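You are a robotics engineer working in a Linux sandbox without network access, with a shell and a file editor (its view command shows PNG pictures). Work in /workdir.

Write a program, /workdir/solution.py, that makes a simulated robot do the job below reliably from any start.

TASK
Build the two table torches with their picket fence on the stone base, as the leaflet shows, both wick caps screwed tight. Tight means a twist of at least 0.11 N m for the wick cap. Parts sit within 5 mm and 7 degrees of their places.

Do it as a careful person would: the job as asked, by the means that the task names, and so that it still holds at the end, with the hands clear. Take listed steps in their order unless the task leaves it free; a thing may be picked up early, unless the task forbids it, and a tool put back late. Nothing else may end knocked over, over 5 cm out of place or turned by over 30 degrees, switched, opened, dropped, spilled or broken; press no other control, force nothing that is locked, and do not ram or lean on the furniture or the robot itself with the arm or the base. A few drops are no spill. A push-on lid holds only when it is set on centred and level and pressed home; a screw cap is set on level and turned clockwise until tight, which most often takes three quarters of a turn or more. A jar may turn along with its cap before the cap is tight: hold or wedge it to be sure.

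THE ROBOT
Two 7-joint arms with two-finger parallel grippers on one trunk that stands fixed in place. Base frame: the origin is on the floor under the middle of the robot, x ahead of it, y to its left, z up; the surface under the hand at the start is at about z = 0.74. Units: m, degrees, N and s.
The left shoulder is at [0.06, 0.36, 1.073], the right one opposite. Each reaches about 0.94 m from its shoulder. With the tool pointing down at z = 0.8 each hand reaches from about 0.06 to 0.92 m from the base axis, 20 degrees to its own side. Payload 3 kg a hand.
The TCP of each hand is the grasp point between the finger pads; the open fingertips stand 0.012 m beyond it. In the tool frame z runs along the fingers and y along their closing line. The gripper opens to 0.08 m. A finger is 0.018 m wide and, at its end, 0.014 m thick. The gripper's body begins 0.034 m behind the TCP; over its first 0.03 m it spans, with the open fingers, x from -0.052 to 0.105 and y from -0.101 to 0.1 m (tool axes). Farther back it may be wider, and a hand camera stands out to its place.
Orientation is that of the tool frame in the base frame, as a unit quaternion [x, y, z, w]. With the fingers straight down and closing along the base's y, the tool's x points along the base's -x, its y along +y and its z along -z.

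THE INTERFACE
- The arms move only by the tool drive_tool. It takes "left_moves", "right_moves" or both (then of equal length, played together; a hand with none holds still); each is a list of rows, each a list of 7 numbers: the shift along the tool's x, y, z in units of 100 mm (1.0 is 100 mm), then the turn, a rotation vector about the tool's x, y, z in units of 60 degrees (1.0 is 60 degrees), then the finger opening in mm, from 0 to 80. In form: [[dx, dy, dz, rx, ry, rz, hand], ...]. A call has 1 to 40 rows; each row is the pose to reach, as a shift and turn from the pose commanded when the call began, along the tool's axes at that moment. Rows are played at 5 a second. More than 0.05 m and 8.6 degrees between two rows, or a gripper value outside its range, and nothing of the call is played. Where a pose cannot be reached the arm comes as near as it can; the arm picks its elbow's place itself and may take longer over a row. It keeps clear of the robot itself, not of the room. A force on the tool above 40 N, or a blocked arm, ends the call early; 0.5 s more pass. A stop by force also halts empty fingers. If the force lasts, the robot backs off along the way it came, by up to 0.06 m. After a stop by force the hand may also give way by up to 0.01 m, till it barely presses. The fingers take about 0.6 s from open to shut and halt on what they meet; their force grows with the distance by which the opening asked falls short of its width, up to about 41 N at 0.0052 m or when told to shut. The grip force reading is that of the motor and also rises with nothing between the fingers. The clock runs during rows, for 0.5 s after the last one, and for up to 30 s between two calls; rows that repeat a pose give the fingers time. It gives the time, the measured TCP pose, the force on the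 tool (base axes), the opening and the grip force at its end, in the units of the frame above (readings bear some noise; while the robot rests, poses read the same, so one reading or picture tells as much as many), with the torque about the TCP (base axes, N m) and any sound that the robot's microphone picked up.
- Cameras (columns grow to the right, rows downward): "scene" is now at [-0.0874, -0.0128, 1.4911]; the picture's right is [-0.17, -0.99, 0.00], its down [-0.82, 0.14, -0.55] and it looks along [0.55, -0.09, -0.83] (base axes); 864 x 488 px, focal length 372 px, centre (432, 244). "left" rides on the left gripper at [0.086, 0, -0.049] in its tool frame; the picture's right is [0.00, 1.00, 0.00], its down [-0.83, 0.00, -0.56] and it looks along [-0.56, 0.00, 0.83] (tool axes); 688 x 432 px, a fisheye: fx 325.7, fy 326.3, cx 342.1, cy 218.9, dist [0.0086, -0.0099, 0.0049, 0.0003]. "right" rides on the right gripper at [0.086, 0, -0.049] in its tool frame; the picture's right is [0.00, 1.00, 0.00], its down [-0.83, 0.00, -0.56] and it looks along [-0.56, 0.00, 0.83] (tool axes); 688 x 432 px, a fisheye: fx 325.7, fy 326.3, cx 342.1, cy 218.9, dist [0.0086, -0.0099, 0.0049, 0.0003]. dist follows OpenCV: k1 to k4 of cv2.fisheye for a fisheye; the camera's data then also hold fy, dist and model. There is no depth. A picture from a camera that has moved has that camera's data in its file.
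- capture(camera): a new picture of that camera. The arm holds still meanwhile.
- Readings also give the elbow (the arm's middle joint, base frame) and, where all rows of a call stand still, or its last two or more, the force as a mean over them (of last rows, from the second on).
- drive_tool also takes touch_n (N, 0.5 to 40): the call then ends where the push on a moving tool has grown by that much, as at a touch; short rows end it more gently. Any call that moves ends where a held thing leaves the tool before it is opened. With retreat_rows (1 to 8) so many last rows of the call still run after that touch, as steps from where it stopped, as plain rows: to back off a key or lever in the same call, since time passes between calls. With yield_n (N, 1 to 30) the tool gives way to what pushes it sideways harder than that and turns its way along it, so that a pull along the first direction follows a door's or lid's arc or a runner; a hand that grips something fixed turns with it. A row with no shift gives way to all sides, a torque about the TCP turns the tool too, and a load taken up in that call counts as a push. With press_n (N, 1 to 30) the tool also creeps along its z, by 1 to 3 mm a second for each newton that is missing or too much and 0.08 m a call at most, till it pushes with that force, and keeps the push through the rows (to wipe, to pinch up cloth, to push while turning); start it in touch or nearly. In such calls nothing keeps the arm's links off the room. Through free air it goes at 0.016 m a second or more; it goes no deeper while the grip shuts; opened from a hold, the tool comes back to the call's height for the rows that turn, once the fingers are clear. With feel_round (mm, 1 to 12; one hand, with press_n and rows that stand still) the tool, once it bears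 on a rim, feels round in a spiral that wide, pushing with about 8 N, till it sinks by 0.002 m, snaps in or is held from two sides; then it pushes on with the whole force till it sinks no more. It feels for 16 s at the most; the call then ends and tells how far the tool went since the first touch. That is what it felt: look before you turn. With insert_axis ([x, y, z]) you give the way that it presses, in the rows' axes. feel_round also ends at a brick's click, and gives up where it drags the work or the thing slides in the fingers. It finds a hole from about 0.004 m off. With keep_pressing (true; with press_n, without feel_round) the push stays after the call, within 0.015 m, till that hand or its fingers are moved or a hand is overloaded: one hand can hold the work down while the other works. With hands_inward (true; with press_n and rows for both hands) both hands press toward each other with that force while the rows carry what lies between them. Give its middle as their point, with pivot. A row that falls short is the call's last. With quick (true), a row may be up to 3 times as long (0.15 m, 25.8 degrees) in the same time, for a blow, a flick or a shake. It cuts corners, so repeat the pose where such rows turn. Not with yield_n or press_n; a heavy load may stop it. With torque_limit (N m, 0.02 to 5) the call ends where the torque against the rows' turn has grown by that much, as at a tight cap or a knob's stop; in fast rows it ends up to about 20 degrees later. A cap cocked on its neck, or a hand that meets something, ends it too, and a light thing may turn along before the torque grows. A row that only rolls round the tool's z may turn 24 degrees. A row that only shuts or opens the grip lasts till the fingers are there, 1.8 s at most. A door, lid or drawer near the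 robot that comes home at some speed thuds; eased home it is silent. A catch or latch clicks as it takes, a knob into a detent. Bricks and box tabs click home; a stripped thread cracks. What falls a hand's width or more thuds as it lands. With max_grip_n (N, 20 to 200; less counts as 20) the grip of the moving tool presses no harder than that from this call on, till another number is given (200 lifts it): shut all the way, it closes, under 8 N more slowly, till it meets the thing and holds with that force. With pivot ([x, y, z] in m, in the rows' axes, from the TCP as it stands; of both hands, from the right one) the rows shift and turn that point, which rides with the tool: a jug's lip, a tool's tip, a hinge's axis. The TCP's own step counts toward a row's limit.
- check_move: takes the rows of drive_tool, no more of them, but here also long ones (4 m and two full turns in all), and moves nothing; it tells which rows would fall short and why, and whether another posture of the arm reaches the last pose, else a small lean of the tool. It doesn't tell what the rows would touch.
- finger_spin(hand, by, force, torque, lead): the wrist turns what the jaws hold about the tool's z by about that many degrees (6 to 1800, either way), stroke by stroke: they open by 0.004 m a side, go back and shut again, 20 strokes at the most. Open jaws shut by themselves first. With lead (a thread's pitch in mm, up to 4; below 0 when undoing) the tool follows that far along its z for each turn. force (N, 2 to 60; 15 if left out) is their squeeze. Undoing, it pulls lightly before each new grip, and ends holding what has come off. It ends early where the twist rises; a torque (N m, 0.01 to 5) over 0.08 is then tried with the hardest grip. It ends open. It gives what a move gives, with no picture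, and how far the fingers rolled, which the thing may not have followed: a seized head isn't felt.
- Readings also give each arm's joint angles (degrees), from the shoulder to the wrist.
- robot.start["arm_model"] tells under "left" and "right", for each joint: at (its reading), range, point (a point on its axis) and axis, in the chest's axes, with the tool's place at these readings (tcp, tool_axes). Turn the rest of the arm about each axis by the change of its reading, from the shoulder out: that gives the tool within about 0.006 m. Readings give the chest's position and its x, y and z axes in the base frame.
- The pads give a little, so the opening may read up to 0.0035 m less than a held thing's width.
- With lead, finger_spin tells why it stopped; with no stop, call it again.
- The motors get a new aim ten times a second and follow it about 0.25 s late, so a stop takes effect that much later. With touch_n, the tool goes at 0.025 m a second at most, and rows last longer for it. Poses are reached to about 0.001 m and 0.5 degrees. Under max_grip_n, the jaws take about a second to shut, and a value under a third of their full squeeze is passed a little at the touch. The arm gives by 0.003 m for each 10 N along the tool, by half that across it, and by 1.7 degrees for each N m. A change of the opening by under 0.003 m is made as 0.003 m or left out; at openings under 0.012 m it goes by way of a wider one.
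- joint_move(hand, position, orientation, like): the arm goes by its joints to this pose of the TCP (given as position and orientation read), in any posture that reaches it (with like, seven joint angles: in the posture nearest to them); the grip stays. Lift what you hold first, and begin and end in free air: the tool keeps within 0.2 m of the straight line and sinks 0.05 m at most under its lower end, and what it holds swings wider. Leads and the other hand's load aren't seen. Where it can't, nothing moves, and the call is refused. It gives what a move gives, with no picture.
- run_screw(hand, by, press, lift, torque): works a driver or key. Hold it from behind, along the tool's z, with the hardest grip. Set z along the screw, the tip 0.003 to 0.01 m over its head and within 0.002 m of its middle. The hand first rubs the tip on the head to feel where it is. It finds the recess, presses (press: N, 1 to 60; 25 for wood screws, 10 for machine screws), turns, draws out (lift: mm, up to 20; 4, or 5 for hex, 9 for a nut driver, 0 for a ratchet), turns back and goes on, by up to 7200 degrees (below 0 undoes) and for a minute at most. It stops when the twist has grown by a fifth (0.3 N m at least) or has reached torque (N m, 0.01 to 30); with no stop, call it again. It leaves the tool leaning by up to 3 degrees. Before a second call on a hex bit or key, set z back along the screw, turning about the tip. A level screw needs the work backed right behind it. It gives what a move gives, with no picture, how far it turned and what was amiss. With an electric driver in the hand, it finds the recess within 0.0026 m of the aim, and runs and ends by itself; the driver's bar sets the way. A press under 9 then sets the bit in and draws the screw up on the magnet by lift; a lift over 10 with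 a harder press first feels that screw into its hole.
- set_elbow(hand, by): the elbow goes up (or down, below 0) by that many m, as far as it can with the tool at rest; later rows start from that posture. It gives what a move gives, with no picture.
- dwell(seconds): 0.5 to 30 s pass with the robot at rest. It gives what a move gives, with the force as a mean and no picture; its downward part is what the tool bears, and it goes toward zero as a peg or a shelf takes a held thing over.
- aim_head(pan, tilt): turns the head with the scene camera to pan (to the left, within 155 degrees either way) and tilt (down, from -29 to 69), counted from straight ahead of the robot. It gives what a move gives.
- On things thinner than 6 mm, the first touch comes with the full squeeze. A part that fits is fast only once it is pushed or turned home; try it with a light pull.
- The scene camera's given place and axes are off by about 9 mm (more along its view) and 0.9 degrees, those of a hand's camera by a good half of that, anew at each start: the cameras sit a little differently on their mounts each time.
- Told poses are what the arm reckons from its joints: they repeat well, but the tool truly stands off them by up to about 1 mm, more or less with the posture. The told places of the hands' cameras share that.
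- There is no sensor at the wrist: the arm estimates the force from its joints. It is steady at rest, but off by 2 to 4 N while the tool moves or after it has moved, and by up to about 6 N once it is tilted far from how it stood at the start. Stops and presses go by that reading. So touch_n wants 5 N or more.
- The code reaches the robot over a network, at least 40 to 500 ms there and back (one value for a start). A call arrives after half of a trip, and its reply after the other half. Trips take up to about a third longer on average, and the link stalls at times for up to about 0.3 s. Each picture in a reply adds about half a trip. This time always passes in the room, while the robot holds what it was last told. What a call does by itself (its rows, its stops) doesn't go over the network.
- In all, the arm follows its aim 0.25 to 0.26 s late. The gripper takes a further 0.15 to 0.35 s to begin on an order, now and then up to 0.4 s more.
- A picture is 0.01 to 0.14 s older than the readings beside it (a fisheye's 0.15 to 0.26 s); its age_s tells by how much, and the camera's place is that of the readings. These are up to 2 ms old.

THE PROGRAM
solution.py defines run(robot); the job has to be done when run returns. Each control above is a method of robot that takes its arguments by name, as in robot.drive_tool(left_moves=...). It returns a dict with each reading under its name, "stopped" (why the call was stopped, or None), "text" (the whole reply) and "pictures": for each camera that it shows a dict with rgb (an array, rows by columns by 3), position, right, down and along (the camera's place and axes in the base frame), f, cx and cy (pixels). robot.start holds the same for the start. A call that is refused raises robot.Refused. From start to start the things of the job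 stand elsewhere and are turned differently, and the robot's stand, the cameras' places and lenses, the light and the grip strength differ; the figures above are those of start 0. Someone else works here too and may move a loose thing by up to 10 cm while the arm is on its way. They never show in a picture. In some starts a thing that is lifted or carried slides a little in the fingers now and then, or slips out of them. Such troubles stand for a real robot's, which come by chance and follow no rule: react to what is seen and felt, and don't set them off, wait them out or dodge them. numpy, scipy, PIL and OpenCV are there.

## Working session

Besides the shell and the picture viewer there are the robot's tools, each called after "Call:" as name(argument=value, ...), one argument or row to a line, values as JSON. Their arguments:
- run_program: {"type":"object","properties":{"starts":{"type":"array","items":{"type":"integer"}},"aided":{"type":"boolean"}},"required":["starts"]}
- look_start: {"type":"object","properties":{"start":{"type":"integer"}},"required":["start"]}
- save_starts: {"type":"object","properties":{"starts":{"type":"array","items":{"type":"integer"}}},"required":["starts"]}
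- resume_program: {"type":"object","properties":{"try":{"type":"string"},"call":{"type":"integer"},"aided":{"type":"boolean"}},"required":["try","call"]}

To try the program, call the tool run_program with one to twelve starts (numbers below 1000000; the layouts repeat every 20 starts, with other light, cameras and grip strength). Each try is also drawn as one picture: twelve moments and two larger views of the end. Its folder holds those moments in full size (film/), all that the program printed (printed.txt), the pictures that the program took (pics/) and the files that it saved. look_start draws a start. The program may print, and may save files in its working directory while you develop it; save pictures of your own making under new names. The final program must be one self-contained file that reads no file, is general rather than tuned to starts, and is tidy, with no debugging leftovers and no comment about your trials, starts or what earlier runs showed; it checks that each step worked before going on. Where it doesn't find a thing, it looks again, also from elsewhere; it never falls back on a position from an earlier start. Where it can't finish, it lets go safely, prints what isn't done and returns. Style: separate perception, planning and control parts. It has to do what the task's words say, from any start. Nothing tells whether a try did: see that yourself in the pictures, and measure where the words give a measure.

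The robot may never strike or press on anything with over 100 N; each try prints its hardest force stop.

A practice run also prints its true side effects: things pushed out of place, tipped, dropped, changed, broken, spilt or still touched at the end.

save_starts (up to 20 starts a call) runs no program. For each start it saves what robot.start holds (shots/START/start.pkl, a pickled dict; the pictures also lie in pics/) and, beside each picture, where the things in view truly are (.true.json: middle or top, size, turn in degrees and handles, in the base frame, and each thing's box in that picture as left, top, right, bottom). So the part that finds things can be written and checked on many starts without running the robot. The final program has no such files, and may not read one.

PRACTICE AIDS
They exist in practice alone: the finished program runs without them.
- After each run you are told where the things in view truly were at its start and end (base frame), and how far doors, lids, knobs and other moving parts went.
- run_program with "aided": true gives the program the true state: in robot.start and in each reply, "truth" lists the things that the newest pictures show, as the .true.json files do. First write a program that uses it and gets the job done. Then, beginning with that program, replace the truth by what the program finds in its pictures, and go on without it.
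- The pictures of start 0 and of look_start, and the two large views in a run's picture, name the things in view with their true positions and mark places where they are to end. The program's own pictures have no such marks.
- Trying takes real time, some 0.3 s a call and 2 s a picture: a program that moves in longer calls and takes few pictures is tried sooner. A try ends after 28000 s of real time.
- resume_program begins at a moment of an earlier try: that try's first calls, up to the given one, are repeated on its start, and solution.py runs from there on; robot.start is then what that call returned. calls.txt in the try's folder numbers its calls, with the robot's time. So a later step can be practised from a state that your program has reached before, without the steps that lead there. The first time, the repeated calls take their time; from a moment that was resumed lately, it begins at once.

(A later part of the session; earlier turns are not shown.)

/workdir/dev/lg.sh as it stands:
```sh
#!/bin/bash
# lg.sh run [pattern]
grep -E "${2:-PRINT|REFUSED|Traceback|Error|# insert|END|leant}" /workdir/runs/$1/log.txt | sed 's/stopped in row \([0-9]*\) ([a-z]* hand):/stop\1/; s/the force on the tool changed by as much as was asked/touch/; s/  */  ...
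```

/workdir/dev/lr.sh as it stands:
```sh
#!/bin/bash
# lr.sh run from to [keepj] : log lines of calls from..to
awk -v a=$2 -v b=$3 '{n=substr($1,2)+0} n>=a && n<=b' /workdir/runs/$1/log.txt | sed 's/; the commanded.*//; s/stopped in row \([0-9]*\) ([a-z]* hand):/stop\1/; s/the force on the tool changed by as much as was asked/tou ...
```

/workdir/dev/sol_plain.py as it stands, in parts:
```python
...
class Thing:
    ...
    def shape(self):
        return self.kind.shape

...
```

```bash
cd /workdir && dev/lr.sh 025_start408 289 312; cat dev/show.py; ls runs/025_start408 runs/025_start408/pics | head -20
```

```text
[289 685] r joint p=[ 548.8 -308.7 1079.6] yaw 0.1 pit -0.1 w=44.4 F=[-1.6, -0.2, -0.3] 
[289 685] fit stone n10 sup 0.92 at [550.7 29.6 740. ] lean 0.0 yaw -0.1 by [0.1 0. 0. ] [0. 0. 0.] 
[289 685] fit cap n10 sup 0.51 at [ 531.4 -346.7 740.4] lean 0.0 yaw 0.0 by [-3. 2.6 0.4] [0. 0. 0.] ERR [ 4.4 -8.7 4.9] tilt 123
[289 685] fit cap n10 sup 0.55 at [ 531. -345.8 740.4] lean 0.0 yaw 0.0 by [-3.4 3.5 0.4] [0. 0. 0.] ERR [ 4. -7.8 4.9] tilt 123
[289 685] fit cap n10 sup 0.49 at [ 434.4 -217. 740.7] lean 0.0 yaw 0.0 by [-0. 2.4 0.7] [0. 0. 0.] ERR [-0.6 -8. 5.2] tilt 123
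[289 685] fit cap n10 sup 0.47 at [ 434.4 -216.7 740.7] lean 0.0 yaw 0.0 by [0. 2.6 0.7] [0. 0. 0.] ERR [-0.6 -7.7 5.2] tilt 123
[289 685] fit cap n10 sup 0.28 at [462.4 255. 740.1] lean 0.0 yaw 0.0 by [-2. -0.7 0.1] [0. 0. 0.] ERR [ 27.4 464. 4.6] tilt 123
[289 685] fit cap n10 sup 0.27 at [462.4 254.9 740.1] lean 0.0 yaw 0.0 by [-2. -0.8 0.1] [0. 0. 0.] ERR [ 27.4 463.9 4.6] tilt 123
[289 685] fit cap n10 sup 0.28 at [431.2 264. 740. ] lean 0.0 yaw 0.0 by [ 1.8 -1.7 0. ] [0. 0. 0.] ERR [ -3.8 473. 4.5] tilt 123
[289 685] fit cap n10 sup 0.30 at [431.5 263.9 740. ] lean 0.0 yaw 0.0 by [ 2.1 -1.8 0. ] [0. 0. 0.] ERR [ -3.5 472.9 4.5] tilt 123
[289 685] fit cap n10 sup 0.38 at [744. 23.3 739.7] lean 0.0 yaw 0.0 by [-5.4 -2.4 -0.3] [0. 0. 0.] ERR [309. 232.3 4.2] tilt 123
[289 685] fit cap n10 sup 0.37 at [743. 22.9 739.9] lean 0.0 yaw 0.0 by [-6.4 -2.7 -0.1] [0. 0. 0.] ERR [308. 231.9 4.4] tilt 123
[289 685] fit cap n10 sup 0.44 at [753.5 314.9 739.8] lean 0.0 yaw 0.0 by [-5.9 -0.7 -0.2] [0. 0. 0.] ERR [318.5 523.9 4.3] tilt 123
[289 685] fit cap n10 sup 0.42 at [752.9 315.1 740. ] lean 0.0 yaw 0.0 by [-6.5 -0.5 -0. ] [0. 0. 0.] ERR [317.9 524.1 4.5] tilt 123
[289 685] fit cap n10 sup 0.87 at [ 434.7 -224. 761.3] lean 123.0 yaw -2.8 by [ 0.3 0.1 -0.9] [-0. 2.3 1.5] ERR [ 0.4 -1.2 0.3] tilt 123
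[289 685] fit cap n10 sup 0.87 at [ 434.7 -224.1 761.2] lean 120.7 yaw -1.4 by [ 0.3 0.3 -0.9] [ 2.3 2.4 -1.2] ERR [ 0.4 -0.9 0.7] tilt 123
[289 685] fit cap n10 sup 0.91 at [ 533.7 -351. 761.6] lean 123.0 yaw 28.9 by [-0.5 -1.3 0.8] [-0. -5.4 -3.5] ERR [ 0.1 -0.9 0.6] tilt 123
[289 685] fit cap n10 sup 0.38 at [ 526.3 -343.8 755.9] lean 90.0 yaw -90.0 by [-0.5 0.1 3.4] [ 0. 0. -0.] ERR [15.8 -5.8 3.9] tilt 123
[289 685] fit cap n10 sup 0.44 at [ 524.7 -343.9 754.7] lean 105.5 yaw -92.5 by [-0.4 1.3 1.8] [-15.5 2.6 0. ] ERR [13.6 -6.6 -1.7] tilt 123
[289 685] fit cap n10 sup 0.48 at [ 530.3 -335. 756. ] lean 90.0 yaw 177.7 by [-0.9 0. -2.8] [ 0. 2.3 -0. ] ERR [ 2.6 -13.5 4. ] tilt 123
[289 685] fit cap n10 sup 0.45 at [ 530.5 -338.7 754.5] lean 99.8 yaw -178.5 by [-1.1 1.5 0.9] [-9.8 -1.5 0.3] ERR [ 3.9 -16.9 -0.3] tilt 123
[289 685] fit cap n10 sup 0.62 at [ 535.1 -350.8 761.2] lean 123.0 yaw 43.5 by [-1.9 -1. 1.1] [-0. 20.2 13.1] ERR [-1.4 -2.8 0.2] tilt 123
[289 685] fit cap n10 sup 0.87 at [ 534.1 -350.8 762.1] lean 123.7 yaw 52.6 by [-2.2 -2.3 1.3] [ -8.2 26.8 -12.3] ERR [-0.6 -1.4 1. ] tilt 123
[289 685] fit cap n10 sup 0.53 at [ 535.8 -358.4 756.4] lean 90.0 yaw 22.1 by [-2.5 -0.4 -5.6] [ 0. 15.4 -0. ] ERR [ 2.6 -5.1 4.4] tilt 123
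[289 685] fit cap n10 sup 0.62 at [ 532.8 -348.6 757.3] lean 101.6 yaw 28.9 by [ 1. -1.3 4. ] [-11.7 8.6 -0.2] ERR [-1.9 3.5 2. ] tilt 123
[289 685] fit cap n10 sup 0.52 at [ 434. -231. 756.1] lean 90.0 yaw -4.3 by [-0.4 -0.1 -5.2] [ 0. 4.3 -0. ] ERR [ 0.2 -5.6 4.1] tilt 123
[289 685] fit cap n10 sup 0.69 at [ 434.7 -222.2 756.3] lean 104.8 yaw -2.1 by [ 0.3 -0.3 3.6] [-14.8 2.2 0. ] ERR [0.3 2.7 0.1] tilt 123
[289 685] fit cap n10 sup 0.40 at [ 439. -213.6 756. ] lean 90.0 yaw 124.6 by [0.2 0. 5.3] [ 0. -4.6 0. ] ERR [ -9.5 -13.9 4. ] tilt 123
[289 685] fit cap n10 sup 0.46 at [ 443.8 -208.7 752.8] lean 89.6 yaw 120.6 by [ 2. 3.2 -1.3] [ 0.4 -0.6 0.2] ERR [-5.4 -8.1 0.9] tilt 123
[289 685] fit cap n10 sup 0.48 at [ 434.4 -216.5 740.7] lean 0.0 yaw 0.0 by [0. 2.8 0.7] [0. 0. 0.] ERR [-0.6 -7.5 5.2] tilt 123
[289 685] fit cap n10 sup 0.60 at [ 435. -215.1 745. ] lean 5.5 yaw -0.0 by [0.6 4.2 5. ] [ 5.5 -1. 0. ] ERR [-0.3 -7.6 9.5] tilt 123
[289 685] fit cap n10 sup 0.28 at [462.4 255. 740.1] lean 0.0 yaw 0.0 by [-2. -0.7 0.1] [0. 0. 0.] ERR [ 27.4 464. 4.6] tilt 123
[289 685] fit cap n10 sup 0.33 at [462.2 248.8 752.4] lean 7.2 yaw 0.1 by [-2.2 -6.8 12.4] [7.2 0.8 0. ] ERR [ 27.5 455.8 16.7] tilt 123
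[289 685] fit cap n10 sup 0.28 at [431.1 263.9 740. ] lean 0.0 yaw 0.0 by [ 1.7 -1.7 0. ] [0. 0. 0.] ERR [ -3.9 472.9 4.5] tilt 123
[289 685] fit cap n10 sup 0.31 at [431.3 259.1 751.9] lean 5.3 yaw 0.1 by [ 1.9 -6.6 11.9] [-4.1 -3.3 0. ] ERR [ -4.6 469.2 16.4] tilt 123
[289 685] fit cap n10 sup 0.21 at [453.2 232.9 776.1] lean 0.0 yaw 0.0 by [-6.2 2.3 0.1] [0. 0. 0.] ERR [ 18.2 441.9 40.6] tilt 123
[289 685] fit cap n10 sup 0.25 at [457.2 234.1 772.2] lean 10.6 yaw 0.0 by [-2.2 3.4 -3.8] [ 0.2 10.6 0. ] ERR [ 25.2 443. 36.4] tilt 123
[289 685] fit cap n10 sup 0.22 at [449.9 228.9 792. ] lean 90.0 yaw -96.4 by [-8.2 0. 2. ] [ 0. 6.4 -0. ] ERR [ 31.3 436.1 40. ] tilt 123
[289 685] fit cap n10 sup 0.23 at [449.9 229.2 788.5] lean 89.2 yaw -90.0 by [-8.6 3.5 2. ] [ 0.8 0. -0.1] ERR [ 31.4 438.2 36.7] tilt 123
[289 685] fit cap n10 sup 0.20 at [464.6 223.6 792.1] lean 90.0 yaw 92.6 by [ 2.9 -0.1 1.3] [ 0. -2.6 0. ] ERR [ 13.1 431.8 40.1] tilt 123
[289 685] fit cap n10 sup 0.26 at [466.5 229.1 784. ] lean 93.9 yaw 87.7 by [ 8.4 8. -0.6] [-3.9 2.3 0.1] ERR [ 15. 438.7 30.8] tilt 123
[289 685] fit cap n10 sup 0.21 at [444.9 226.7 797. ] lean 123.0 yaw -90.2 by [-6. 3. -4.8] [0. 0.2 0.1] ERR [ 23.7 435.7 36. ] tilt 123
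[289 685] fit cap n10 sup 0.25 at [449.5 226. 794.9] lean 126.9 yaw -88.6 by [-5.3 2.3 0.2] [-4. -2.4 1. ] ERR [ 27.6 435.6 32.9] tilt 123
[289 685] fit cap n10 sup 0.37 at [777.2 19.8 791.8] lean 90.0 yaw -8.3 by [ 7.8 0.2 10.6] [ 0. 8.3 -0. ] ERR [344.6 245.1 39.8] tilt 123
[289 685] fit cap n10 sup 0.35 at [769.2 20.2 779.5] lean 95.8 yaw -7.0 by [-0.2 12.5 11. ] [-5.8 7. 0.3] ERR [336.2 245.5 25.9] tilt 123
[289 685] fit cap n10 sup 0.30 at [769.7 18.7 791.8] lean 90.0 yaw 82.0 by [-2. 0.2 1.2] [ 0. 8. -0.] ERR [318.3 230. 39.8] tilt 123
[289 685] fit cap n10 sup 0.30 at [771.6 20.3 787.3] lean 82.2 yaw 88.0 by [-0.3 4.7 -0.7] [ 7.8 2. -0.6] ERR [320.2 229.9 37.5] tilt 123
[289 685] fit cap n10 sup 0.25 at [760.5 15. 796.9] lean 123.0 yaw -6.1 by [-3.9 -1.7 2.7] [-0. 5.1 3.3] ERR [326.9 237.8 35.9] tilt 123
[289 685] fit cap n10 sup 0.33 at [764.8 15.4 790.5] lean 130.1 yaw -0.8 by [0.4 3.4 6.5] [-7.1 1.9 -1.2] ERR [330.4 237. 27.9] tilt 123
[289 685] fit cap n10 sup 0.21 at [428.3 233. 792. ] lean 90.0 yaw 88.4 by [2.3 0. 2.6] [ 0. 1.6 -0. ] ERR [-23.1 442.5 40. ] tilt 123
[289 685] fit cap n10 sup 0.21 at [428.9 234.6 790.1] lean 99.7 yaw 85.7 by [3.9 1.9 2. ] [-9.7 4.3 -0.1] ERR [-22.3 444.8 35.3] tilt 123
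[289 685] fit cap n10 sup 0.31 at [764.3 15.2 792. ] lean 90.0 yaw 40.0 by [-7.5 -0. 9.2] [ 0. 5. -0.] ERR [318.7 236.9 40. ] tilt 123
[289 685] fit cap n10 sup 0.26 at [768.7 15. 797.6] lean 84.6 yaw 48.0 by [-4.5 -5.6 5.9] [ 5.4 -3. -0.3] ERR [321.5 235. 47.2] tilt 123
[289 685] fit cap n10 sup 0.27 at [769.4 13.5 796.7] lean 123.0 yaw 38.4 by [-5.1 -0.8 1.5] [-0. 5.6 3.6] ERR [325.8 233.3 35.7] tilt 123
[289 685] fit cap n10 sup 0.25 at [771.1 14.7 798.2] lean 127.4 yaw 43.1 by [-3.1 -1.8 0.4] [-4.5 3.3 -1.5] ERR [327.5 233.6 36.1] tilt 123
[289 685] fit cap n10 sup 0.27 at [ 429. -195. 796.8] lean 123.0 yaw -3.6 by [-5.4 1.1 -1.4] [-0. 3. 2.] ERR [-5.2 27.9 35.8] tilt 123
[289 685] fit cap n10 sup 0.36 at [ 437.2 -201.2 792.2] lean 128.8 yaw 0.0 by [ 2.8 8.3 -4.2] [-5.8 -0. -0. ] ERR [ 2.2 20.6 29.9] tilt 123
[289 685] fit cap n10 sup 0.43 at [753.2 314.9 739.9] lean 0.0 yaw 0.0 by [-6.2 -0.8 -0.1] [0. 0. 0.] ERR [318.2 523.9 4.4] tilt 123
[289 685] fit cap n10 sup 0.42 at [755.3 318.7 737.4] lean 10.5 yaw -0.3 by [-4.1 3.1 -2.6] [ 9.8 -3.9 0. ] ERR [319.2 525. 1.6] tilt 123
[289 685] fit cap n10 sup 0.16 at [443.7 180. 776. ] lean 0.0 yaw 0.0 by [-0.7 -0.7 0. ] [0. 0. 0.] ERR [ 8.7 389. 40.5] tilt 123
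[289 685] fit cap n10 sup 0.18 at [441.5 181.5 771.6] lean 8.0 yaw 0.3 by [-2.9 0.8 -4.4] [5.8 5.6 0. ] ERR [ 8.1 388.9 35.9] tilt 123
[289 685] # find_parts ['cap lean 123 hd -61 z 1 -2,-37', 'cap lean 123 hd -93 z 0 -12,-24'] cpu 16.1
[289 685] # map_room (4696, array([-560., 620.]), None) cpu 1.2
[289 685] # way_to_seat r cap at [ -2. -37.] l123 y103 p-45 sk15 o48 -> [0. 7.] l0 y0 p78 z0.983 cost 2.68 via 000 cpu 3.3
[290 715] r drive p=[ 519.4 -301.4 860.3] yaw 103.8 pit -45.1 w=48.3 F=[-2.2, 0.1, -1.1] 
[291 715] capture right
[291 715] fit cap n1 sup 0.87 at [ 533.4 -349.7 761.6] lean 123.0 yaw 28.1 by [ 0.3 -0.7 1.1] [-0. 0.7 0.5] ERR [-0.1 0.5 0.6] tilt 123
[291 715] fit cap n1 sup 0.83 at [ 533.3 -349.8 761.6] lean 123.0 yaw 27.2 by [ 0.3 -0.7 1.1] [-0. 1.4 0.9] ERR [0. 0.5 0.6] tilt 123
[292 721] r drive T p=[ 528.9 -341.6 758.5] yaw 103.0 pit -45.0 w=48.3 F=[-0.9, -0.7, -0.9] 
[293 721] capture right
[293 721] fit cap n1 sup 1.00 at [ 533.1 -349.5 761.6] lean 123.0 yaw 27.7 by [-0.2 -0.2 0.3] [0. 0.3 0.2] ERR [-0.4 0.8 0.6] tilt 123
[294 723] r drive T p=[ 528.9 -341.7 758.5] yaw 103.0 pit -45.0 w=48.3 F=[-0.9, -0.8, -1.0] 
[294 723] # lowest_carry 1.055 cpu 0.0
[295 725] r drive p=[ 528.9 -341.2 758.6] yaw 102.5 pit -45.1 w=32.7 F=[-1.5, -1.0, -1.7] 
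[296 731] r drive p=[ 520.3 -301.1 1055.5] yaw 102.7 pit -45.0 w=32.7 F=[-1.4, -0.4, -1.0] 
[297 736] r drive p=[ 551.2 96.8 1055.5] yaw -0.2 pit 78.1 w=32.7 F=[-0.3, 0.0, -3.2] 
[298 738] r drive p=[ 548.5 59.9 1046.5] yaw -0.1 pit 78.9 w=32.7 F=[0.0, 0.5, -2.9] 
[299 738] capture right
[300 740] r drive p=[ 548.5 100.1 1045.9] yaw -0.2 pit 78.9 w=32.7 F=[-0.4, -0.3, -3.2] 
[301 740] capture right
[301 740] fit cap HELD n2 sup 0.64 at [ 551. 99.8 1036.1] lean 0.2 yaw -98.5 by [ 0.4 -0.3 0.1] [ 0. 0.3 -0.1] ERR [-0.9 -2.2 -0.4] tilt 12
[301 740] fit cap HELD n2 sup 0.79 at [ 551.5 100.1 1037.2] lean 3.4 yaw -98.4 by [-1. 0. 0.8] [ 0. 3.5 -0. ] ERR [ 0.4 -1.9 0.7] tilt 12
[301 740] fit canister n2 sup 0.83 at [550.2 100.2 911.5] lean 0.6 yaw 89.8 by [0.2 1.3 0.1] [-0.2 0.4 0. ] ERR [-0.1 0.3 -0. ]
[301 740] fit canister n2 sup 0.92 at [548.9 100. 911.3] lean 0.8 yaw 89.8 by [-0.1 2.7 -0.1] [1.1 0.5 0. ] ERR [-0.7 0.2 -0.2]
[302 743] r drive p=[546.6 100. 990.6] yaw -0.2 pit 82.2 w=32.7 F=[-0.6, 1.0, -2.5, 0.06, 0.17] 
[303 745] r drive T p=[545.4 101.3 984.7] yaw -0.2 pit 82.2 w=32.0 F=[0.9, 1.1, -1.9]  stop7 touch
[304 747] r drive T p=[546.4 101.4 984.1] yaw -0.3 pit 82.3 w=31.1 F=[0.6, 0.6, -1.4]  stop5 touch
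[305 749] r drive p=[ 546.7 100.2 1009.4] yaw -0.1 pit 82.3 w=31.1 F=[-0.5, 0.8, -3.6] 
[306 751] r drive p=[ 545.8 60.8 1045.4] yaw -0.1 pit 82.5 w=31.1 F=[-0.6, 1.2, -2.3] 
[307 751] capture right
[308 753] r drive p=[ 546.9 100.3 1045. ] yaw -0.3 pit 81.8 w=31.1 F=[-1.3, 0.1, -3.3] 
[309 753] capture right
[309 753] fit cap HELD n2 sup 0.91 at [ 550.5 100.3 1035.8] lean 0.6 yaw -98.6 by [0.6 0. 0.3] [ 0. 0.1 -0. ] ERR [-0.4 0.4 1.3] tilt 2
[309 753] fit canister n2 sup 0.20 at [549.2 99.4 911.2] lean 0.9 yaw 89.8 by [-0.6 -0.2 -0. ] [ 0.2 -0.2 0. ] ERR [ -0.4 0.5 -60.3] tilt 2
[309 753] fit canister n2 sup 0.39 at [552.1 107.7 912.3] lean 4.5 yaw 89.8 by [ 7.8 -3.1 1.1] [3.8 0.4 0. ] ERR [ 4.6 9.1 -59.3] tilt 2
[309 753] PRINT Trying to fit the left cap: the seat for the cap is not seen clearly.
[310 760] r drive p=[ 530. -340.1 776.8] yaw 102.9 pit -44.7 w=31.1 F=[-2.4, -0.3, -1.4] 
[311 764] r drive T p=[ 530.7 -340.3 759.1] yaw 102.9 pit -44.6 w=31.1 F=[-1.7, -0.1, -0.4]  stop13 touch
[312 766] r drive T p=[ 530.6 -340.5 758.6] yaw 102.9 pit -44.5 w=31.1 F=[-0.5, -0.8, 3.3] 
# show.py run n n n ... : pictures of call n with the fits made after them
from lib import *
def mounts(run):
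    F=json.load(open(run+'/fits.json')); M=[f['mount'] for f in F if any(f['mount'])]; k=len(M)//2
    if os.path.exists(run+'/mount.json'): M,k=json.load(open(run+'/mount.json')),1
    return dict(left=np.array(M[k-1]),right=np.array(M[2*k-1])),F
def getview(run,n,M):
    C=[int(l.split('[')[1].split()[0]) for l in open(run+'/log.txt') if '  capture' in l]; p=sorted((q for q in glob.glob(f'{run}/pics/*.png') if '/000_' not in q),key=lambda q:int(q.split('/')[-1].split('_')[0]))[C.index(n)]; v=vload(p); h=p[:-4].split('_')[-1]
    if h!='scene':
        import re; p=[l for l in open(run+'/log.txt') if l[0]=='[' and int(l[1:].split()[0])<n and re.match(r'\S+ \S+ +%s \w+( T)? p='%h[0],l)][-1]
        v.tool[:3,3]=np.array(re.search(r'p=\[([^]]*)\]',p)[1].split(),float)/1000; v.told[:3,3]=apply(v.tool,HAND_CAMERA); v.hiders=[(fingers_shape(round(float(re.search(r'w=(\S+)',p)[1])/1000,3)),v.tool)]
    v.correct(M.get(h,np.zeros(6)))
    return v
if __name__=='__main__':
    run=glob.glob('/workdir/runs/'+sys.argv[1])[0]; M,F=mounts(run); ims=[]; full='full' in sys.argv; only=[a for a in sys.argv[2:] if a in SH]
    for n in [int(a) for a in sys.argv[2:] if a.isdigit()]:
        v=getview(run,n,M); m=min(f['n'] for f in F if f['n']>=n)
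        it=[(SH[f['name']],np.array(f['frame'])) for f in F if f['n']==m and (not only or f['name'] in only) and not (f['held'] and m!=n)]
        im=draw(v,it,1) if full else draw(v,it,2,(500,600)); cv2.putText(im,str(n),(5,20),0,.7,(255,255,255),2); ims.append(im)
    sheet(ims,'/workdir/view/a.png',cols=2 if full else 3)
runs/025_start408:
calls.txt
film
film.png
fits.json
log.txt
pics
printed.txt
room158.npy
room244.npy
room289.npy
room29.npy
room339.npy
room381.npy
room424.npy
room465.npy
room507.npy
solution.py

runs/025_start408/pics:
```

View /workdir/runs/025_start408/film.png

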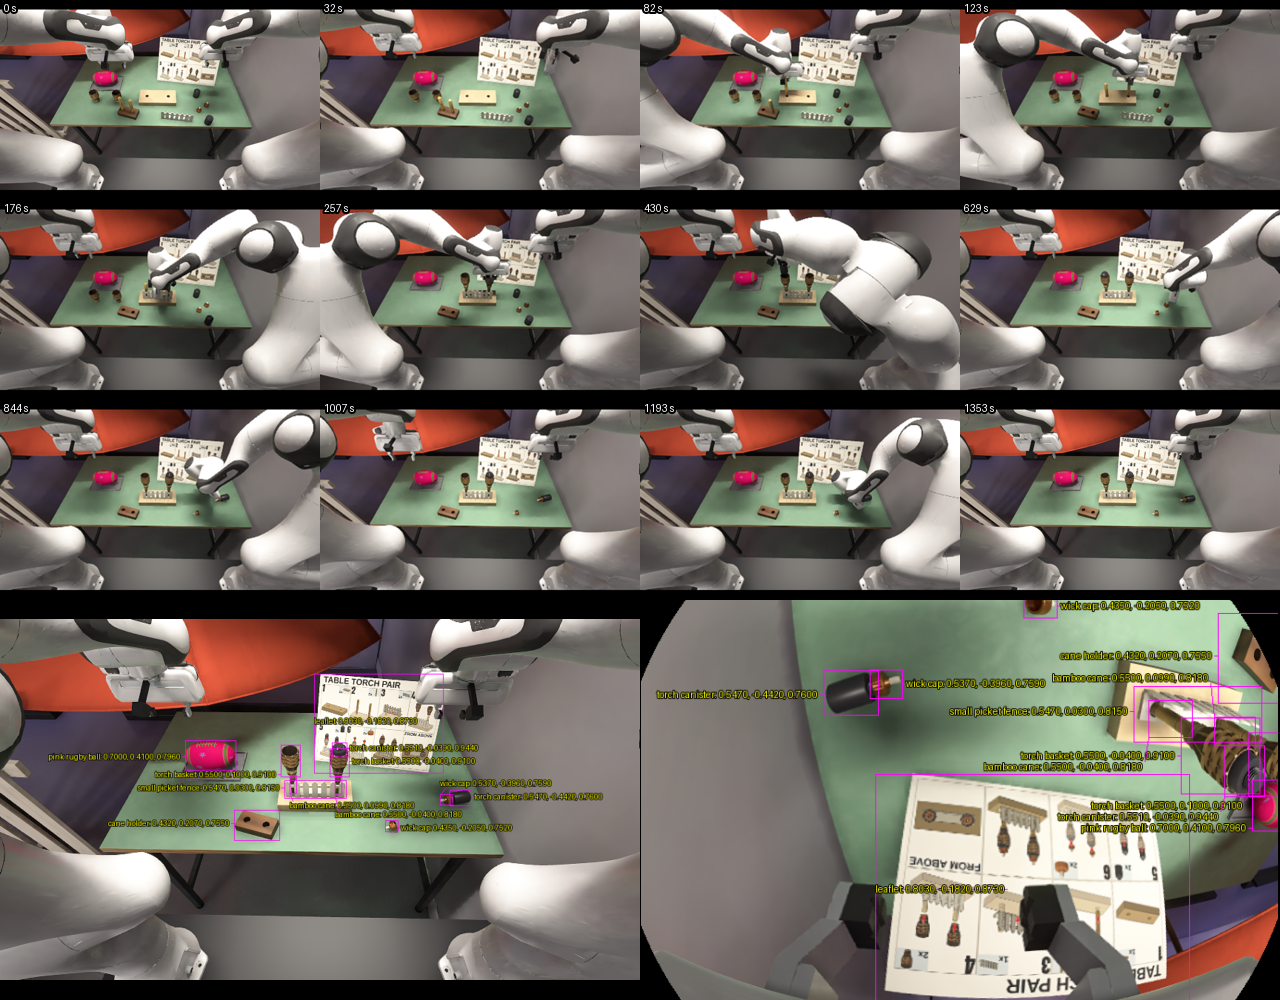

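```bash
cd /workdir && for r in 405 411 416 402 406 414 417 409; do echo "== $r"; dev/lg.sh 025_start$r 'PRINT|DROP|# (find_parts|ready|way_to_seat r cap|way_to_seat l cap|insert ..cap)|leant|elbow' 210 | sed 's/Trying to //; s/ cpu.*//' | awk '{k=$0; sub(/^\[[^]]*\]/,"",k); if(!(k in s)){s[k]=1; print}}' | grep -v "^.29 " | head -24; done; grep -h "# insert ('cap'" runs/02[0-5]*/log.txt | sed 's/.*foot-seat //; s/..).*//' | sort -n | tr '\n' ' '
```

```text
== 405
[43 83] DROP at [448.1 49. 903. ]
[43 83] PRINT fit the left cane: the held thing left the tool.
[69 122] # find_parts ['cane 12,21', 'fence -13,0', 'basket 2,41', 'basket -5,25', 'canister 7,-27', 'canister -0,-23', 'cap 10,-14', 'cap -6,-31']
[89 182] # ready ('cane', None)
[89 182] PRINT fit the left cane: there is no clear way for the cane.
[201 499] # find_parts ['cane 12,21', 'basket 2,41', 'basket -5,25', 'canister 7,-27', 'canister -0,-23', 'cap 10,-14', 'cap -6,-31', 'fence -13,0']
[353 938] PRINT Not done: fit the left cane, fit the right cane, fit the picket fence, fit the left basket, fit the right basket, fit the left canister, fit the right canister, fit the left cap, tighten the lef
== 411
[40 89] DROP at [549.3 49.7 922.7]
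[40 89] PRINT fit the left cane: the held thing left the tool.
[67 135] # find_parts ['cane 11,17', 'fence -13,-1', 'basket -3,33', 'basket -15,22', 'canister 1,-26', 'canister -6,-23', 'cap 4,-18', 'cap -12,-15', 'cane lean 90 hd -89 z 36 0,1']
[67 135] # ready ('cane', 'r cane at [0. 1.] l90 y90 p12 sk0 o34 -> [ -8. -38.] l180 y45 p-78 z0.855 cost 3.82 via 000')
[112 271] DROP at [549.2 -90.5 905.1]
[112 271] PRINT fit the right cane: the held thing left the tool.
[138 317] # find_parts ['cane 0,-7', 'fence -13,-1', 'basket -3,33', 'basket -15,22', 'canister 1,-26', 'canister -6,-23', 'cap -12,-15', 'cap 4,-18']
[235 549] # way_to_seat r cap at [-12. -15.] l0 y0 p0 sk0 o54 -> [0. 7.] l0 y0 p0 z0.991 cost 0.45 via 000
[244 575] DROP at [ 549.4 9.8 1020.2]
[244 575] PRINT fit the left cap: the held thing left the tool.
[270 620] # find_parts ['cap 4,-18', 'cap lean 123 hd 80 z 0 17,10']
[270 620] # ready ('cap', None)
[270 620] # way_to_seat r cap at [ 4. -18.] l0 y90 p0 sk0 o54 -> [0. 7.] l0 y0 p0 z0.991 cost 1.17 via 000
[285 685] # insert ('cap', 'foot-seat 0.4')
[331 887] PRINT fit the right cap: there is no clear way for the cap.
[354 927] # find_parts ['cap lean 118 hd 84 z 0 17,10']
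[377 996] # find_parts ['cap lean 123 hd 81 z 0 17,10']
[423 1133] # find_parts ['cap lean 119 hd 84 z 0 17,10']
[446 1202] # find_parts ['cap lean 118 hd 83 z 0 17,10']
[470 1272] # find_parts ['cap lean 117 hd 85 z 0 17,9']
[492 1340] PRINT Not done: fit the right cap, tighten the right cap.
== 416
[76 180] DROP at [510.4 28.4 981.6]
[76 180] PRINT fit the picket fence: the held thing left the tool.
[102 230] # find_parts ['basket -8,27', 'basket -15,17', 'canister -12,-40', 'canister 0,-21', 'cap 3,-32', 'cap -15,-28', 'fence lean 0 hd 1 z 36 -4,0']
[149 375] DROP at [599.8 -0.3 983.2]
[149 375] PRINT fit the right basket: the held thing left the tool.
[175 424] # find_parts ['canister -12,-40', 'canister 0,-21', 'cap -15,-28', 'cap 3,-32']
[195 490] PRINT fit the right basket: no basket is to be seen.
[348 982] # find_parts ['canister -12,-40', 'canister 0,-21', 'cap 3,-32', 'cap -15,-28']
[454 1329] PRINT Not done: fit the right basket, fit the left canister, fit the right canister, fit the left cap, tighten the left cap, fit the right cap, tighten the right cap.
== 402
[57 112] DROP at [ 602.3 -40.1 1028.4]
[57 112] PRINT fit the right cane: the held thing left the tool.
[82 150] # find_parts ['fence -10,1', 'basket -10,44', 'basket -13,22', 'canister -7,-34', 'canister -6,-23', 'cap 10,-24', 'cap 1,-22', 'cane lean 0 hd 0 z 37 -0,1']
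[105 213] PRINT fit the picket fence: the fence is no longer where it was.
[130 253] # find_parts ['fence -14,7', 'basket -10,44', 'basket -13,22', 'canister -7,-34', 'canister -6,-23', 'cap 10,-24', 'cap 1,-22']
[196 403] DROP at [ 573.8 -38.4 1035.5]
[196 403] PRINT fit the left canister: the held thing left the tool.
[221 440] # find_parts ['canister -7,-34', 'cap 1,-22', 'cap 10,-24', 'canister lean 90 hd -124 z 0 -13,-29']
[221 440] # ready ('canister', 'r canister at [-13. -29.] l90 y-109 p24 sk15 o63 -> [-12. -22.] l5 y150 p-61 z0.785 cost 4.45 via 000')
[263 570] PRINT fit the right canister: stop9 the held thing left the tool; the commanded pose is now the measured one.
[289 612] # find_parts ['canister -6,-33', 'cap 1,-22', 'cap 10,-24']
[309 662] # way_to_seat r cap at [ 10. -24.] l0 y0 p0 sk0 o54 -> [0. 7.] l0 y0 p0 z0.991 cost 0.40 via 000
[318 686] DROP at [ 600.1 59. 1020.3]
[318 686] PRINT fit the left cap: the held thing left the tool.
[344 725] # find_parts ['cap 1,-22']
[364 787] # way_to_seat r cap at [ 1. -22.] l0 y60 p0 sk0 o54 -> [-0. 7.] l0 y0 p0 z0.991 cost 0.63 via 000
[379 849] # insert ('cap', 'foot-seat 0.6')
[425 1050] PRINT fit the right cap: no cap is to be seen.
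[448 1083] # find_parts []
[727 1894] PRINT Not done: fit the right cap, tighten the right cap.
== 406
[37 77] DROP at [604.4 127.2 924.8]
[37 77] PRINT fit the left cane: the held thing left the tool.
[64 120] # find_parts ['cane 0,25', 'fence -12,-5', 'basket -5,39', 'basket -13,20', 'canister -5,-25', 'canister -16,-28', 'cap 3,-27', 'cap -9,-34', 'cane lean 0 hd 0 z 36 0,11']
[149 311] DROP at [469.8 225.3 895.1]
[149 311] PRINT fit the right basket: the held thing left the tool.
[174 351] # find_parts ['basket -13,20', 'canister -5,-25', 'canister -16,-28', 'cap 3,-26', 'cap -9,-34']
[181 371] PRINT fit the right basket: stop9 the held thing left the tool; the commanded pose is now the measured one.
[208 414] # find_parts ['canister -5,-25', 'canister -16,-28', 'cap 3,-27', 'cap -9,-34', 'basket lean 76 hd 137 z 0 -11,13']
[208 414] # ready ('basket', 'l basket at [-11. 13.] l76 y-43 p0 sk0 o66 -> [-10. 36.] l76 y-43 p0 z0.771 cost 0.99 via 000')
[215 458] PRINT fit the right basket: stop4 the held thing left the tool; the commanded pose is now the measured one.
[241 500] # find_parts ['canister -16,-28', 'canister -5,-25', 'cap 3,-26', 'cap -9,-34', 'basket lean 76 hd 134 z 0 -11,13']
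[241 500] # ready ('basket', 'l basket at [-11. 13.] l76 y-30 p0 sk15 o73 -> [-12. 33.] l76 y-45 p0 z0.771 cost 1.44 via 000')
[255 563] # ready ('basket', 'l basket at [-12. 33.] l76 y-45 p-24 sk0 o66 -> [-4. 39.] l0 y-15 p52 z0.808 cost 0.98 via 000')
[276 621] PRINT fit the right basket: stop5 the held thing left the tool; the commanded pose is now the measured one.
[302 661] # find_parts ['basket -4,39', 'canister -5,-25', 'canister -16,-28', 'cap 3,-27', 'cap -9,-34']
[359 789] # way_to_seat r cap at [ 3. -27.] l0 y0 p0 sk0 o54 -> [-0. 7.] l0 y0 p0 z0.991 cost 0.49 via 000
[366 807] DROP at [ 627.3 -235. 973.9]
[366 807] PRINT fit the left cap: the held thing left the tool.
[391 846] # find_parts ['cap -9,-34', 'cap lean 123 hd -55 z 0 1,-24']
[391 846] # ready ('cap', 'r cap at [ 1. -24.] l123 y-25 p0 sk30 o51 -> [ 2. -26.] l123 y-55 p0 z0.758 cost 3.84 via 000')
[406 920] # way_to_seat r cap at [ -9. -34.] l0 y75 p0 sk0 o54 -> [0. 7.] l0 y30 p0 z0.991 cost 0.83 via 000
[413 940] PRINT fit the left cap: stop9 the held thing left the tool; the commanded pose is now the measured one.
[439 982] # find_parts ['cap -9,-34', 'cap lean 123 hd -88 z 0 2,-26']
[439 982] # ready ('cap', 'r cap at [ 2. -26.] l123 y47 p0 sk45 o52 -> [ 1. -24.] l123 y137 p0 z0.758 cost 2.90 via 000')
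== 414
[43 72] DROP at [599.5 99.9 898.5]
[43 72] PRINT fit the left cane: the held thing left the tool.
[70 109] # find_parts ['cane 4,23', 'cane 0,7', 'fence -12,-12', 'basket -10,34', 'basket 0,36', 'canister 2,-33', 'canister 1,-25', 'cap -15,-33', 'cap -9,-29']
[116 210] DROP at [503.5 373.4 976.4]
[116 210] PRINT fit the left basket: the held thing left the tool.
[142 244] # find_parts ['basket 0,36', 'basket -10,34', 'canister 2,-33', 'canister 1,-25', 'cap -15,-33', 'cap -9,-29']
[219 400] # way_to_seat r cap at [ -9. -29.] l0 y0 p0 sk0 o54 -> [-0. 7.] l0 y0 p0 z0.991 cost 0.45 via 000
[226 417] DROP at [ 506.6 -260.6 1016.4]
[226 417] PRINT fit the left cap: the held thing left the tool.
[252 451] # find_parts ['cap -15,-33', 'cap lean 123 hd 137 z 0 -7,-31']
[252 451] # ready ('cap', 'r cap at [ -7. -31.] l123 y137 p0 sk0 o46 -> [ -3. -27.] l123 y182 p0 z0.758 cost 1.39 via 000')
[267 516] # way_to_seat r cap at [-15. -33.] l0 y15 p0 sk0 o54 -> [-0. 7.] l0 y0 p0 z0.991 cost 0.47 via 000
[282 548] # insert ('cap', 'foot-seat 0.0')
[327 733] # way_to_seat r cap at [ -3. -27.] l123 y17 p-36 sk15 o49 -> [-0. -7.] l0 y45 p87 z0.983 cost 3.58 via 000
[334 748] DROP at [ 602.9 -224. 811.9]
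[334 748] PRINT fit the right cap: the held thing left the tool.
[360 784] # find_parts ['cap -7,-25']
[360 784] # way_to_seat r cap at [ -7. -25.] l0 y0 p0 sk0 o54 -> [ 0. -7.] l0 y0 p0 z0.991 cost 0.44 via 000
[375 815] # insert ('cap', 'foot-seat 0.1')
[425 969] PRINT Both torches are built and their caps are tight.
== 417
[28 48] # find_parts ['cane -1,26', 'fence -12,-13', 'basket -11,29', 'basket 16,15', 'canister 7,-31', 'canister -6,-39', 'cap 1,-29', 'cap 4,-17', 'cane -1,33']
[28 48] # ready ('cap', 'r cap at [ 4. -17.] l0 y45 p24 sk0 o54 -> [-12. 10.] l0 y0 p24 z0.758 cost 4.80 via 000')
[37 103] PRINT fit the left cane: stop15 the held thing left the tool; the commanded pose is now the measured one.
[64 157] # find_parts ['cane -1,26', 'cane -1,33', 'fence -12,-13', 'basket -11,29', 'basket 16,15', 'canister 7,-31', 'canister -6,-39', 'cap 1,-29', 'cap lean 123 hd 25 z 0 -13,11']
[139 359] DROP at [500.9 141.7 984.3]
[139 359] PRINT fit the left basket: the held thing left the tool.
[164 404] # find_parts ['basket 16,15', 'canister 7,-31', 'canister -6,-39', 'cap 1,-29', 'cap lean 123 hd 24 z 0 -13,11', 'basket lean 76 hd -135 z 0 9,15']
[164 404] # ready ('basket', None)
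[184 478] # ready ('basket', 'l basket at [ 9. 15.] l76 y-119 p-12 sk15 o73 -> [-12. -24.] l0 y-195 p-88 z0.808 cost 5.44 via 000')
[227 632] DROP at [ 528.3 71.7 1033. ]
[227 632] PRINT fit the left canister: the held thing left the tool.
[252 677] # find_parts ['canister 7,-31', 'cap 1,-29', 'cap lean 123 hd 25 z 0 -13,11']
[274 766] PRINT fit the left canister: the canister is no longer where it was.
[299 810] # find_parts ['canister 4,-39', 'cap 1,-29', 'cap lean 120 hd 26 z 0 -13,11']
[339 940] PRINT fit the right canister: no canister is to be seen.
[362 980] # find_parts ['cap 1,-29', 'cap lean 123 hd 25 z 0 -13,11']
[405 1111] # find_parts ['cap 1,-29', 'cap lean 119 hd 25 z 0 -13,11']
[491 1386] # find_parts ['cap 1,-29', 'cap lean 123 hd 24 z 0 -13,11']
[534 1524] # find_parts ['cap 1,-29', 'cap lean 123 hd 21 z 0 -13,11']
[577 1661] # find_parts ['cap 1,-29', 'cap lean 120 hd 26 z 0 -13,11']
[620 1798] # find_parts ['cap 1,-29', 'cap lean 118 hd 25 z 0 -13,11']
[640 1864] PRINT Not done: fit the right canister, fit the left cap, tighten the left cap, fit the right cap, tighten the right cap.
== 409
[53 148] DROP at [500.1 101. 925.3]
[53 148] PRINT fit the left cane: the held thing left the tool.
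[80 190] # find_parts ['cane -1,26', 'fence -14,-12', 'basket -10,32', 'basket 2,36', 'canister -3,-40', 'canister 10,-19', 'cap 6,-29', 'cap -4,-29']
[119 317] PRINT fit the right cane: no cane is to be seen.
[141 352] # find_parts ['fence -14,-12', 'basket 2,36', 'basket -10,32', 'canister 10,-19', 'canister -3,-40', 'cap 6,-29', 'cap -4,-29']
[413 1128] PRINT Not done: fit the right cane, fit the picket fence, fit the left basket, fit the right basket, fit the left canister, fit the right canister, fit the left cap, tighten the left cap, fit the rig
-0. 0. 0. 0. 0. 0. 0. 0. 0. 0. 0. 0. 0. 0. 0. 0. 0. 0. 0. 0. 0. 0. 0. 0. 0. 0. 0. 0. 1. 1. 1. 1. 1. 
```

```bash
cd /workdir && dev/lg.sh 025_start406 'PRINT|DROP|# (find_parts|ready|way_to_seat|insert)|leant|elbow' 210 | sed 's/Trying to //; s/ cpu.*//' | tail -12; n=$(grep -n "way_to_seat r cap" runs/025_start406/log.txt | tail -1 | cut -d: -f1); tail -n +$n runs/025_start406/log.txt | sed 's/j=\[[^]]*\]//; s/; the commanded.*//; s/  */ /g' | cut -c1-190 | head -45
```

```text
[406 920] # way_to_seat r cap at [ -9. -34.] l0 y75 p0 sk0 o54 -> [0. 7.] l0 y30 p0 z0.991 cost 0.83 via 000
[413 940] PRINT fit the left cap: stop9 the held thing left the tool; the commanded pose is now the measured one.
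[439 982] # find_parts ['cap -9,-34', 'cap lean 123 hd -88 z 0 2,-26']
[439 982] # ready ('cap', 'r cap at [ 2. -26.] l123 y47 p0 sk45 o52 -> [ 1. -24.] l123 y137 p0 z0.758 cost 2.90 via 000')
[454 1060] # way_to_seat r cap at [ -9. -34.] l0 y75 p0 sk0 o54 -> [0. 7.] l0 y30 p0 z0.991 cost 0.87 via 000
[469 1097] # insert ('cap', 'foot-seat 0.4')
[515 1292] # way_to_seat r cap at [ 1. -24.] l123 y152 p-36 sk15 o49 -> [ 0. -7.] l0 y60 p87 z0.983 cost 4.11 via 000
[518 1301] PRINT fit the right cap: the cap is no longer where it was.
[545 1346] # find_parts ['cap lean 123 hd 1 z 0 1,-25']
[545 1346] # way_to_seat r cap at [ 1. -25.] l123 y166 p-45 sk15 o48 -> [-0. -7.] l0 y60 p78 z0.983 cost 2.98 via 000
[562 1408] # insert ('cap', 'foot-seat 1.3')
[613 1575] PRINT Both torches are built and their caps are tight.
[545 1346] # way_to_seat r cap at [ 1. -25.] l123 y166 p-45 sk15 o48 -> [-0. -7.] l0 y60 p78 z0.983 cost 2.98 via 000 cpu 1.4
[546 1373] r drive p=[ 566.6 -218.1 1057.7] yaw 151.2 pit -41.6 w=48.8 F=[-1.5, -1.1, -0.6] 
[547 1376] r drive p=[ 569.6 -206.3 859.9] yaw 166.2 pit -45.0 w=48.8 F=[-1.7, -0.6, -0.3] 
[548 1376] capture right
[548 1376] fit cap n1 sup 0.88 at [ 619.6 -215.2 761.1] lean 123.0 yaw 92.0 by [ 1.2 -0.1 0.1] [-0. -0.8 -0.5] ERR [-0.3 1.3 0.1] tilt 123
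[548 1376] fit cap n1 sup 0.86 at [ 619.6 -215.1 761.1] lean 123.0 yaw 92.7 by [ 1.3 -0.1 0.1] [-0. -1.4 -0.9] ERR [-0.3 1.2 0.1] tilt 123
[549 1382] r drive T p=[ 610.5 -214.9 757.7] yaw 166.7 pit -45.0 w=48.8 F=[-2.6, -0.9, 1.3] 
[550 1382] capture right
[550 1382] fit cap n1 sup 1.00 at [ 618.9 -215.7 761.1] lean 123.0 yaw 91.1 by [-0.5 -0.4 0.6] [-0. 0.7 0.5] ERR [-0.9 1. 0.1] tilt 123
[551 1384] r drive T p=[ 609.8 -215.9 758.1] yaw 166.7 pit -45.0 w=48.8 F=[-1.9, -0.5, 0.5] 
[551 1384] # lowest_carry 1.023 cpu 0.1
[552 1386] r drive p=[ 609.8 -215.9 758. ] yaw 166.2 pit -44.8 w=32.8 F=[-2.5, -0.2, -0.2] 
[553 1391] r drive p=[ 567.9 -206.2 1023.3] yaw 166.2 pit -45.0 w=32.8 F=[-1.9, 0.4, -0.6] 
[554 1396] r drive p=[ 599.5 -42.5 1023.3] yaw 60.0 pit 78.2 w=32.8 F=[-1.1, -1.8, -0.7] 
[555 1398] r drive p=[ 565. -22.8 1045. ] yaw 60.0 pit 79.0 w=32.8 F=[-1.1, -0.3, -1.0] 
[556 1398] capture right
[557 1400] r drive p=[ 599.4 -43.3 1046.3] yaw 60.0 pit 79.0 w=32.8 F=[-1.6, -0.4, -1.0] 
[558 1400] capture right
[558 1400] fit cap HELD n2 sup 0.87 at [ 599.8 -40.7 1037.8] lean 0.1 yaw -38.0 by [-0.8 1. -0.1] [-0. -0.1 -0. ] ERR [0.8 0.3 1.3] tilt 14
[558 1400] fit cap HELD n2 sup 0.71 at [ 599.1 -41.3 1037.5] lean 0.4 yaw -38.0 by [-0.4 1.3 -0.8] [-0. 0.4 -0. ] ERR [ 0.2 -0.2 1. ] tilt 14
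[558 1400] fit canister n2 sup 0.84 at [599.3 -40.7 911.5] lean 0.2 yaw -0.3 by [-1.4 -0. 0.1] [ 0.1 -0. -0. ] ERR [-0.7 0.2 0. ] tilt 0
[558 1400] fit canister n2 sup 0.82 at [598.8 -41.1 911.5] lean 0.2 yaw -0.3 by [-1.9 -0.4 0.1] [-0.2 0.3 0. ] ERR [-1.1 -0. 0. ] tilt 0
[559 1402] r drive p=[599. -42.9 990.9] yaw 60.0 pit 78.7 w=32.8 F=[-0.7, 0.2, 0.0, 0.13, -0.02] 
[560 1404] r drive T p=[599.2 -42.7 988.6] yaw 60.1 pit 79.1 w=32.8 F=[-2.2, -0.4, 1.9, 0.11, -0.12] stopped in row 5 (right hand): the force on the tool changed by as much as was asked
[561 1406] r drive T p=[599.2 -43.4 983.4] yaw 60.0 pit 78.9 w=31.2 F=[-1.1, -0.6, 1.8] stopped in row 8 (right hand): the force on the tool changed by as much as was asked
[562 1408] r drive T p=[598.3 -43.5 983.4] yaw 60.0 pit 78.9 w=31.2 F=[-0.7, -0.3, 2.8] stopped in row 5 (right hand): the force on the tool changed by as much as was asked
[562 1408] # insert ('cap', 'foot-seat 1.3') cpu 0.2
[563 1410] r drive p=[598.2 -43.7 983.3] yaw 60.1 pit 79.0 w=48.0 F=[-0.8, 0.0, 0.5] 
[564 1412] r drive p=[ 597.8 -43.2 1027.8] yaw 60.0 pit 78.9 w=48.0 F=[-1.6, 0.2, -1.1] 
[565 1412] capture right
[565 1412] fit cap n1 sup 0.93 at [597.9 -40.5 973.4] lean 0.1 yaw -38.0 by [-0.3 -0.1 -0.1] [ 0.1 0.1 -0. ] ERR [-2.1 -0.6 -0.1] tilt 0
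[566 1416] r drive p=[ 551.5 -331.3 1079.9] yaw 0.3 pit -0.1 w=48.0 F=[1.3, 0.1, 0.0] 
[567 1418] r joint p=[ 550. -329.9 1079.9] yaw 0.3 pit -0.1 w=48.0 F=[0.4, -0.2, -0.1] 
[567 1418] # screwing ('right', 90) cpu 0.4
[568 1420] r drive p=[ 549.8 -329.9 1079.9] yaw -0.2 pit -0.1 w=58.1 F=[0.9, -0.3, 0.3] 
[569 1422] r joint p=[ 536.3 -238.5 1060.2] yaw 33.9 pit 10.8 w=58.1 F=[0.4, -1.4, -1.8] 
[570 1424] r joint p=[ 551.9 -155.1 1082.4] yaw 83.1 pit 65.5 w=58.1 F=[0.2, -0.4, -2.2] 
[571 1426] r joint p=[ 600.3 -112.2 1125.5] yaw 89.9 pit 94.1 w=58.1 F=[-1.3, 0.6, -1.8] 
[572 1428] r drive p=[ 597.9 -113. 964. ] yaw 89.9 pit 94.1 w=58.1 F=[0.1, 0.4, 0.3] 
[573 1432] r drive T p=[597.3 -48.1 965. ] yaw 89.9 pit 93.7 w=58.1 F=[-0.6, -1.2, -0.6] 
[574 1434] r drive p=[597.4 -48.2 965.1] yaw 90.4 pit 93.7 w=41.0 F=[-0.8, -1.1, -0.6] 
[575 1436] r drive p=[600.6 -46.6 965.3] yaw 89.9 pit 94.2 w=41.0 F=[-1.1, -0.5, -0.5] 
[576 1439] l drive p=[ 600.4 -40.4 1038.1] yaw -29.9 pit 0.2 w=42.9 F=[1.3, 0.0, 0.9] 
[577 1439] capture left
[577 1439] fit cap n1 sup 0.93 at [600.9 -39.5 974.7] lean 0.6 yaw 0.0 by [0.6 0.9 1.2] [0.6 0. 0. ] ERR [-0.1 -0.6 0.2] tilt 1
```

```bash
cd /workdir && ls runs/025_start400/film | tail -4; python3 - <<'EOF'
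import cv2,glob,numpy as np
ims=[]
for r in (400,405,411,416):
    f=cv2.imread(f'runs/025_start{r}/film.png'); h=f.shape[0]
    ims.append(f[600:])
cv2.imwrite('view/a.png',np.vstack(ims))
EOF
```

```text
08_602s.png
09_844s.png
10_1144s.png
11_1232s.png
```

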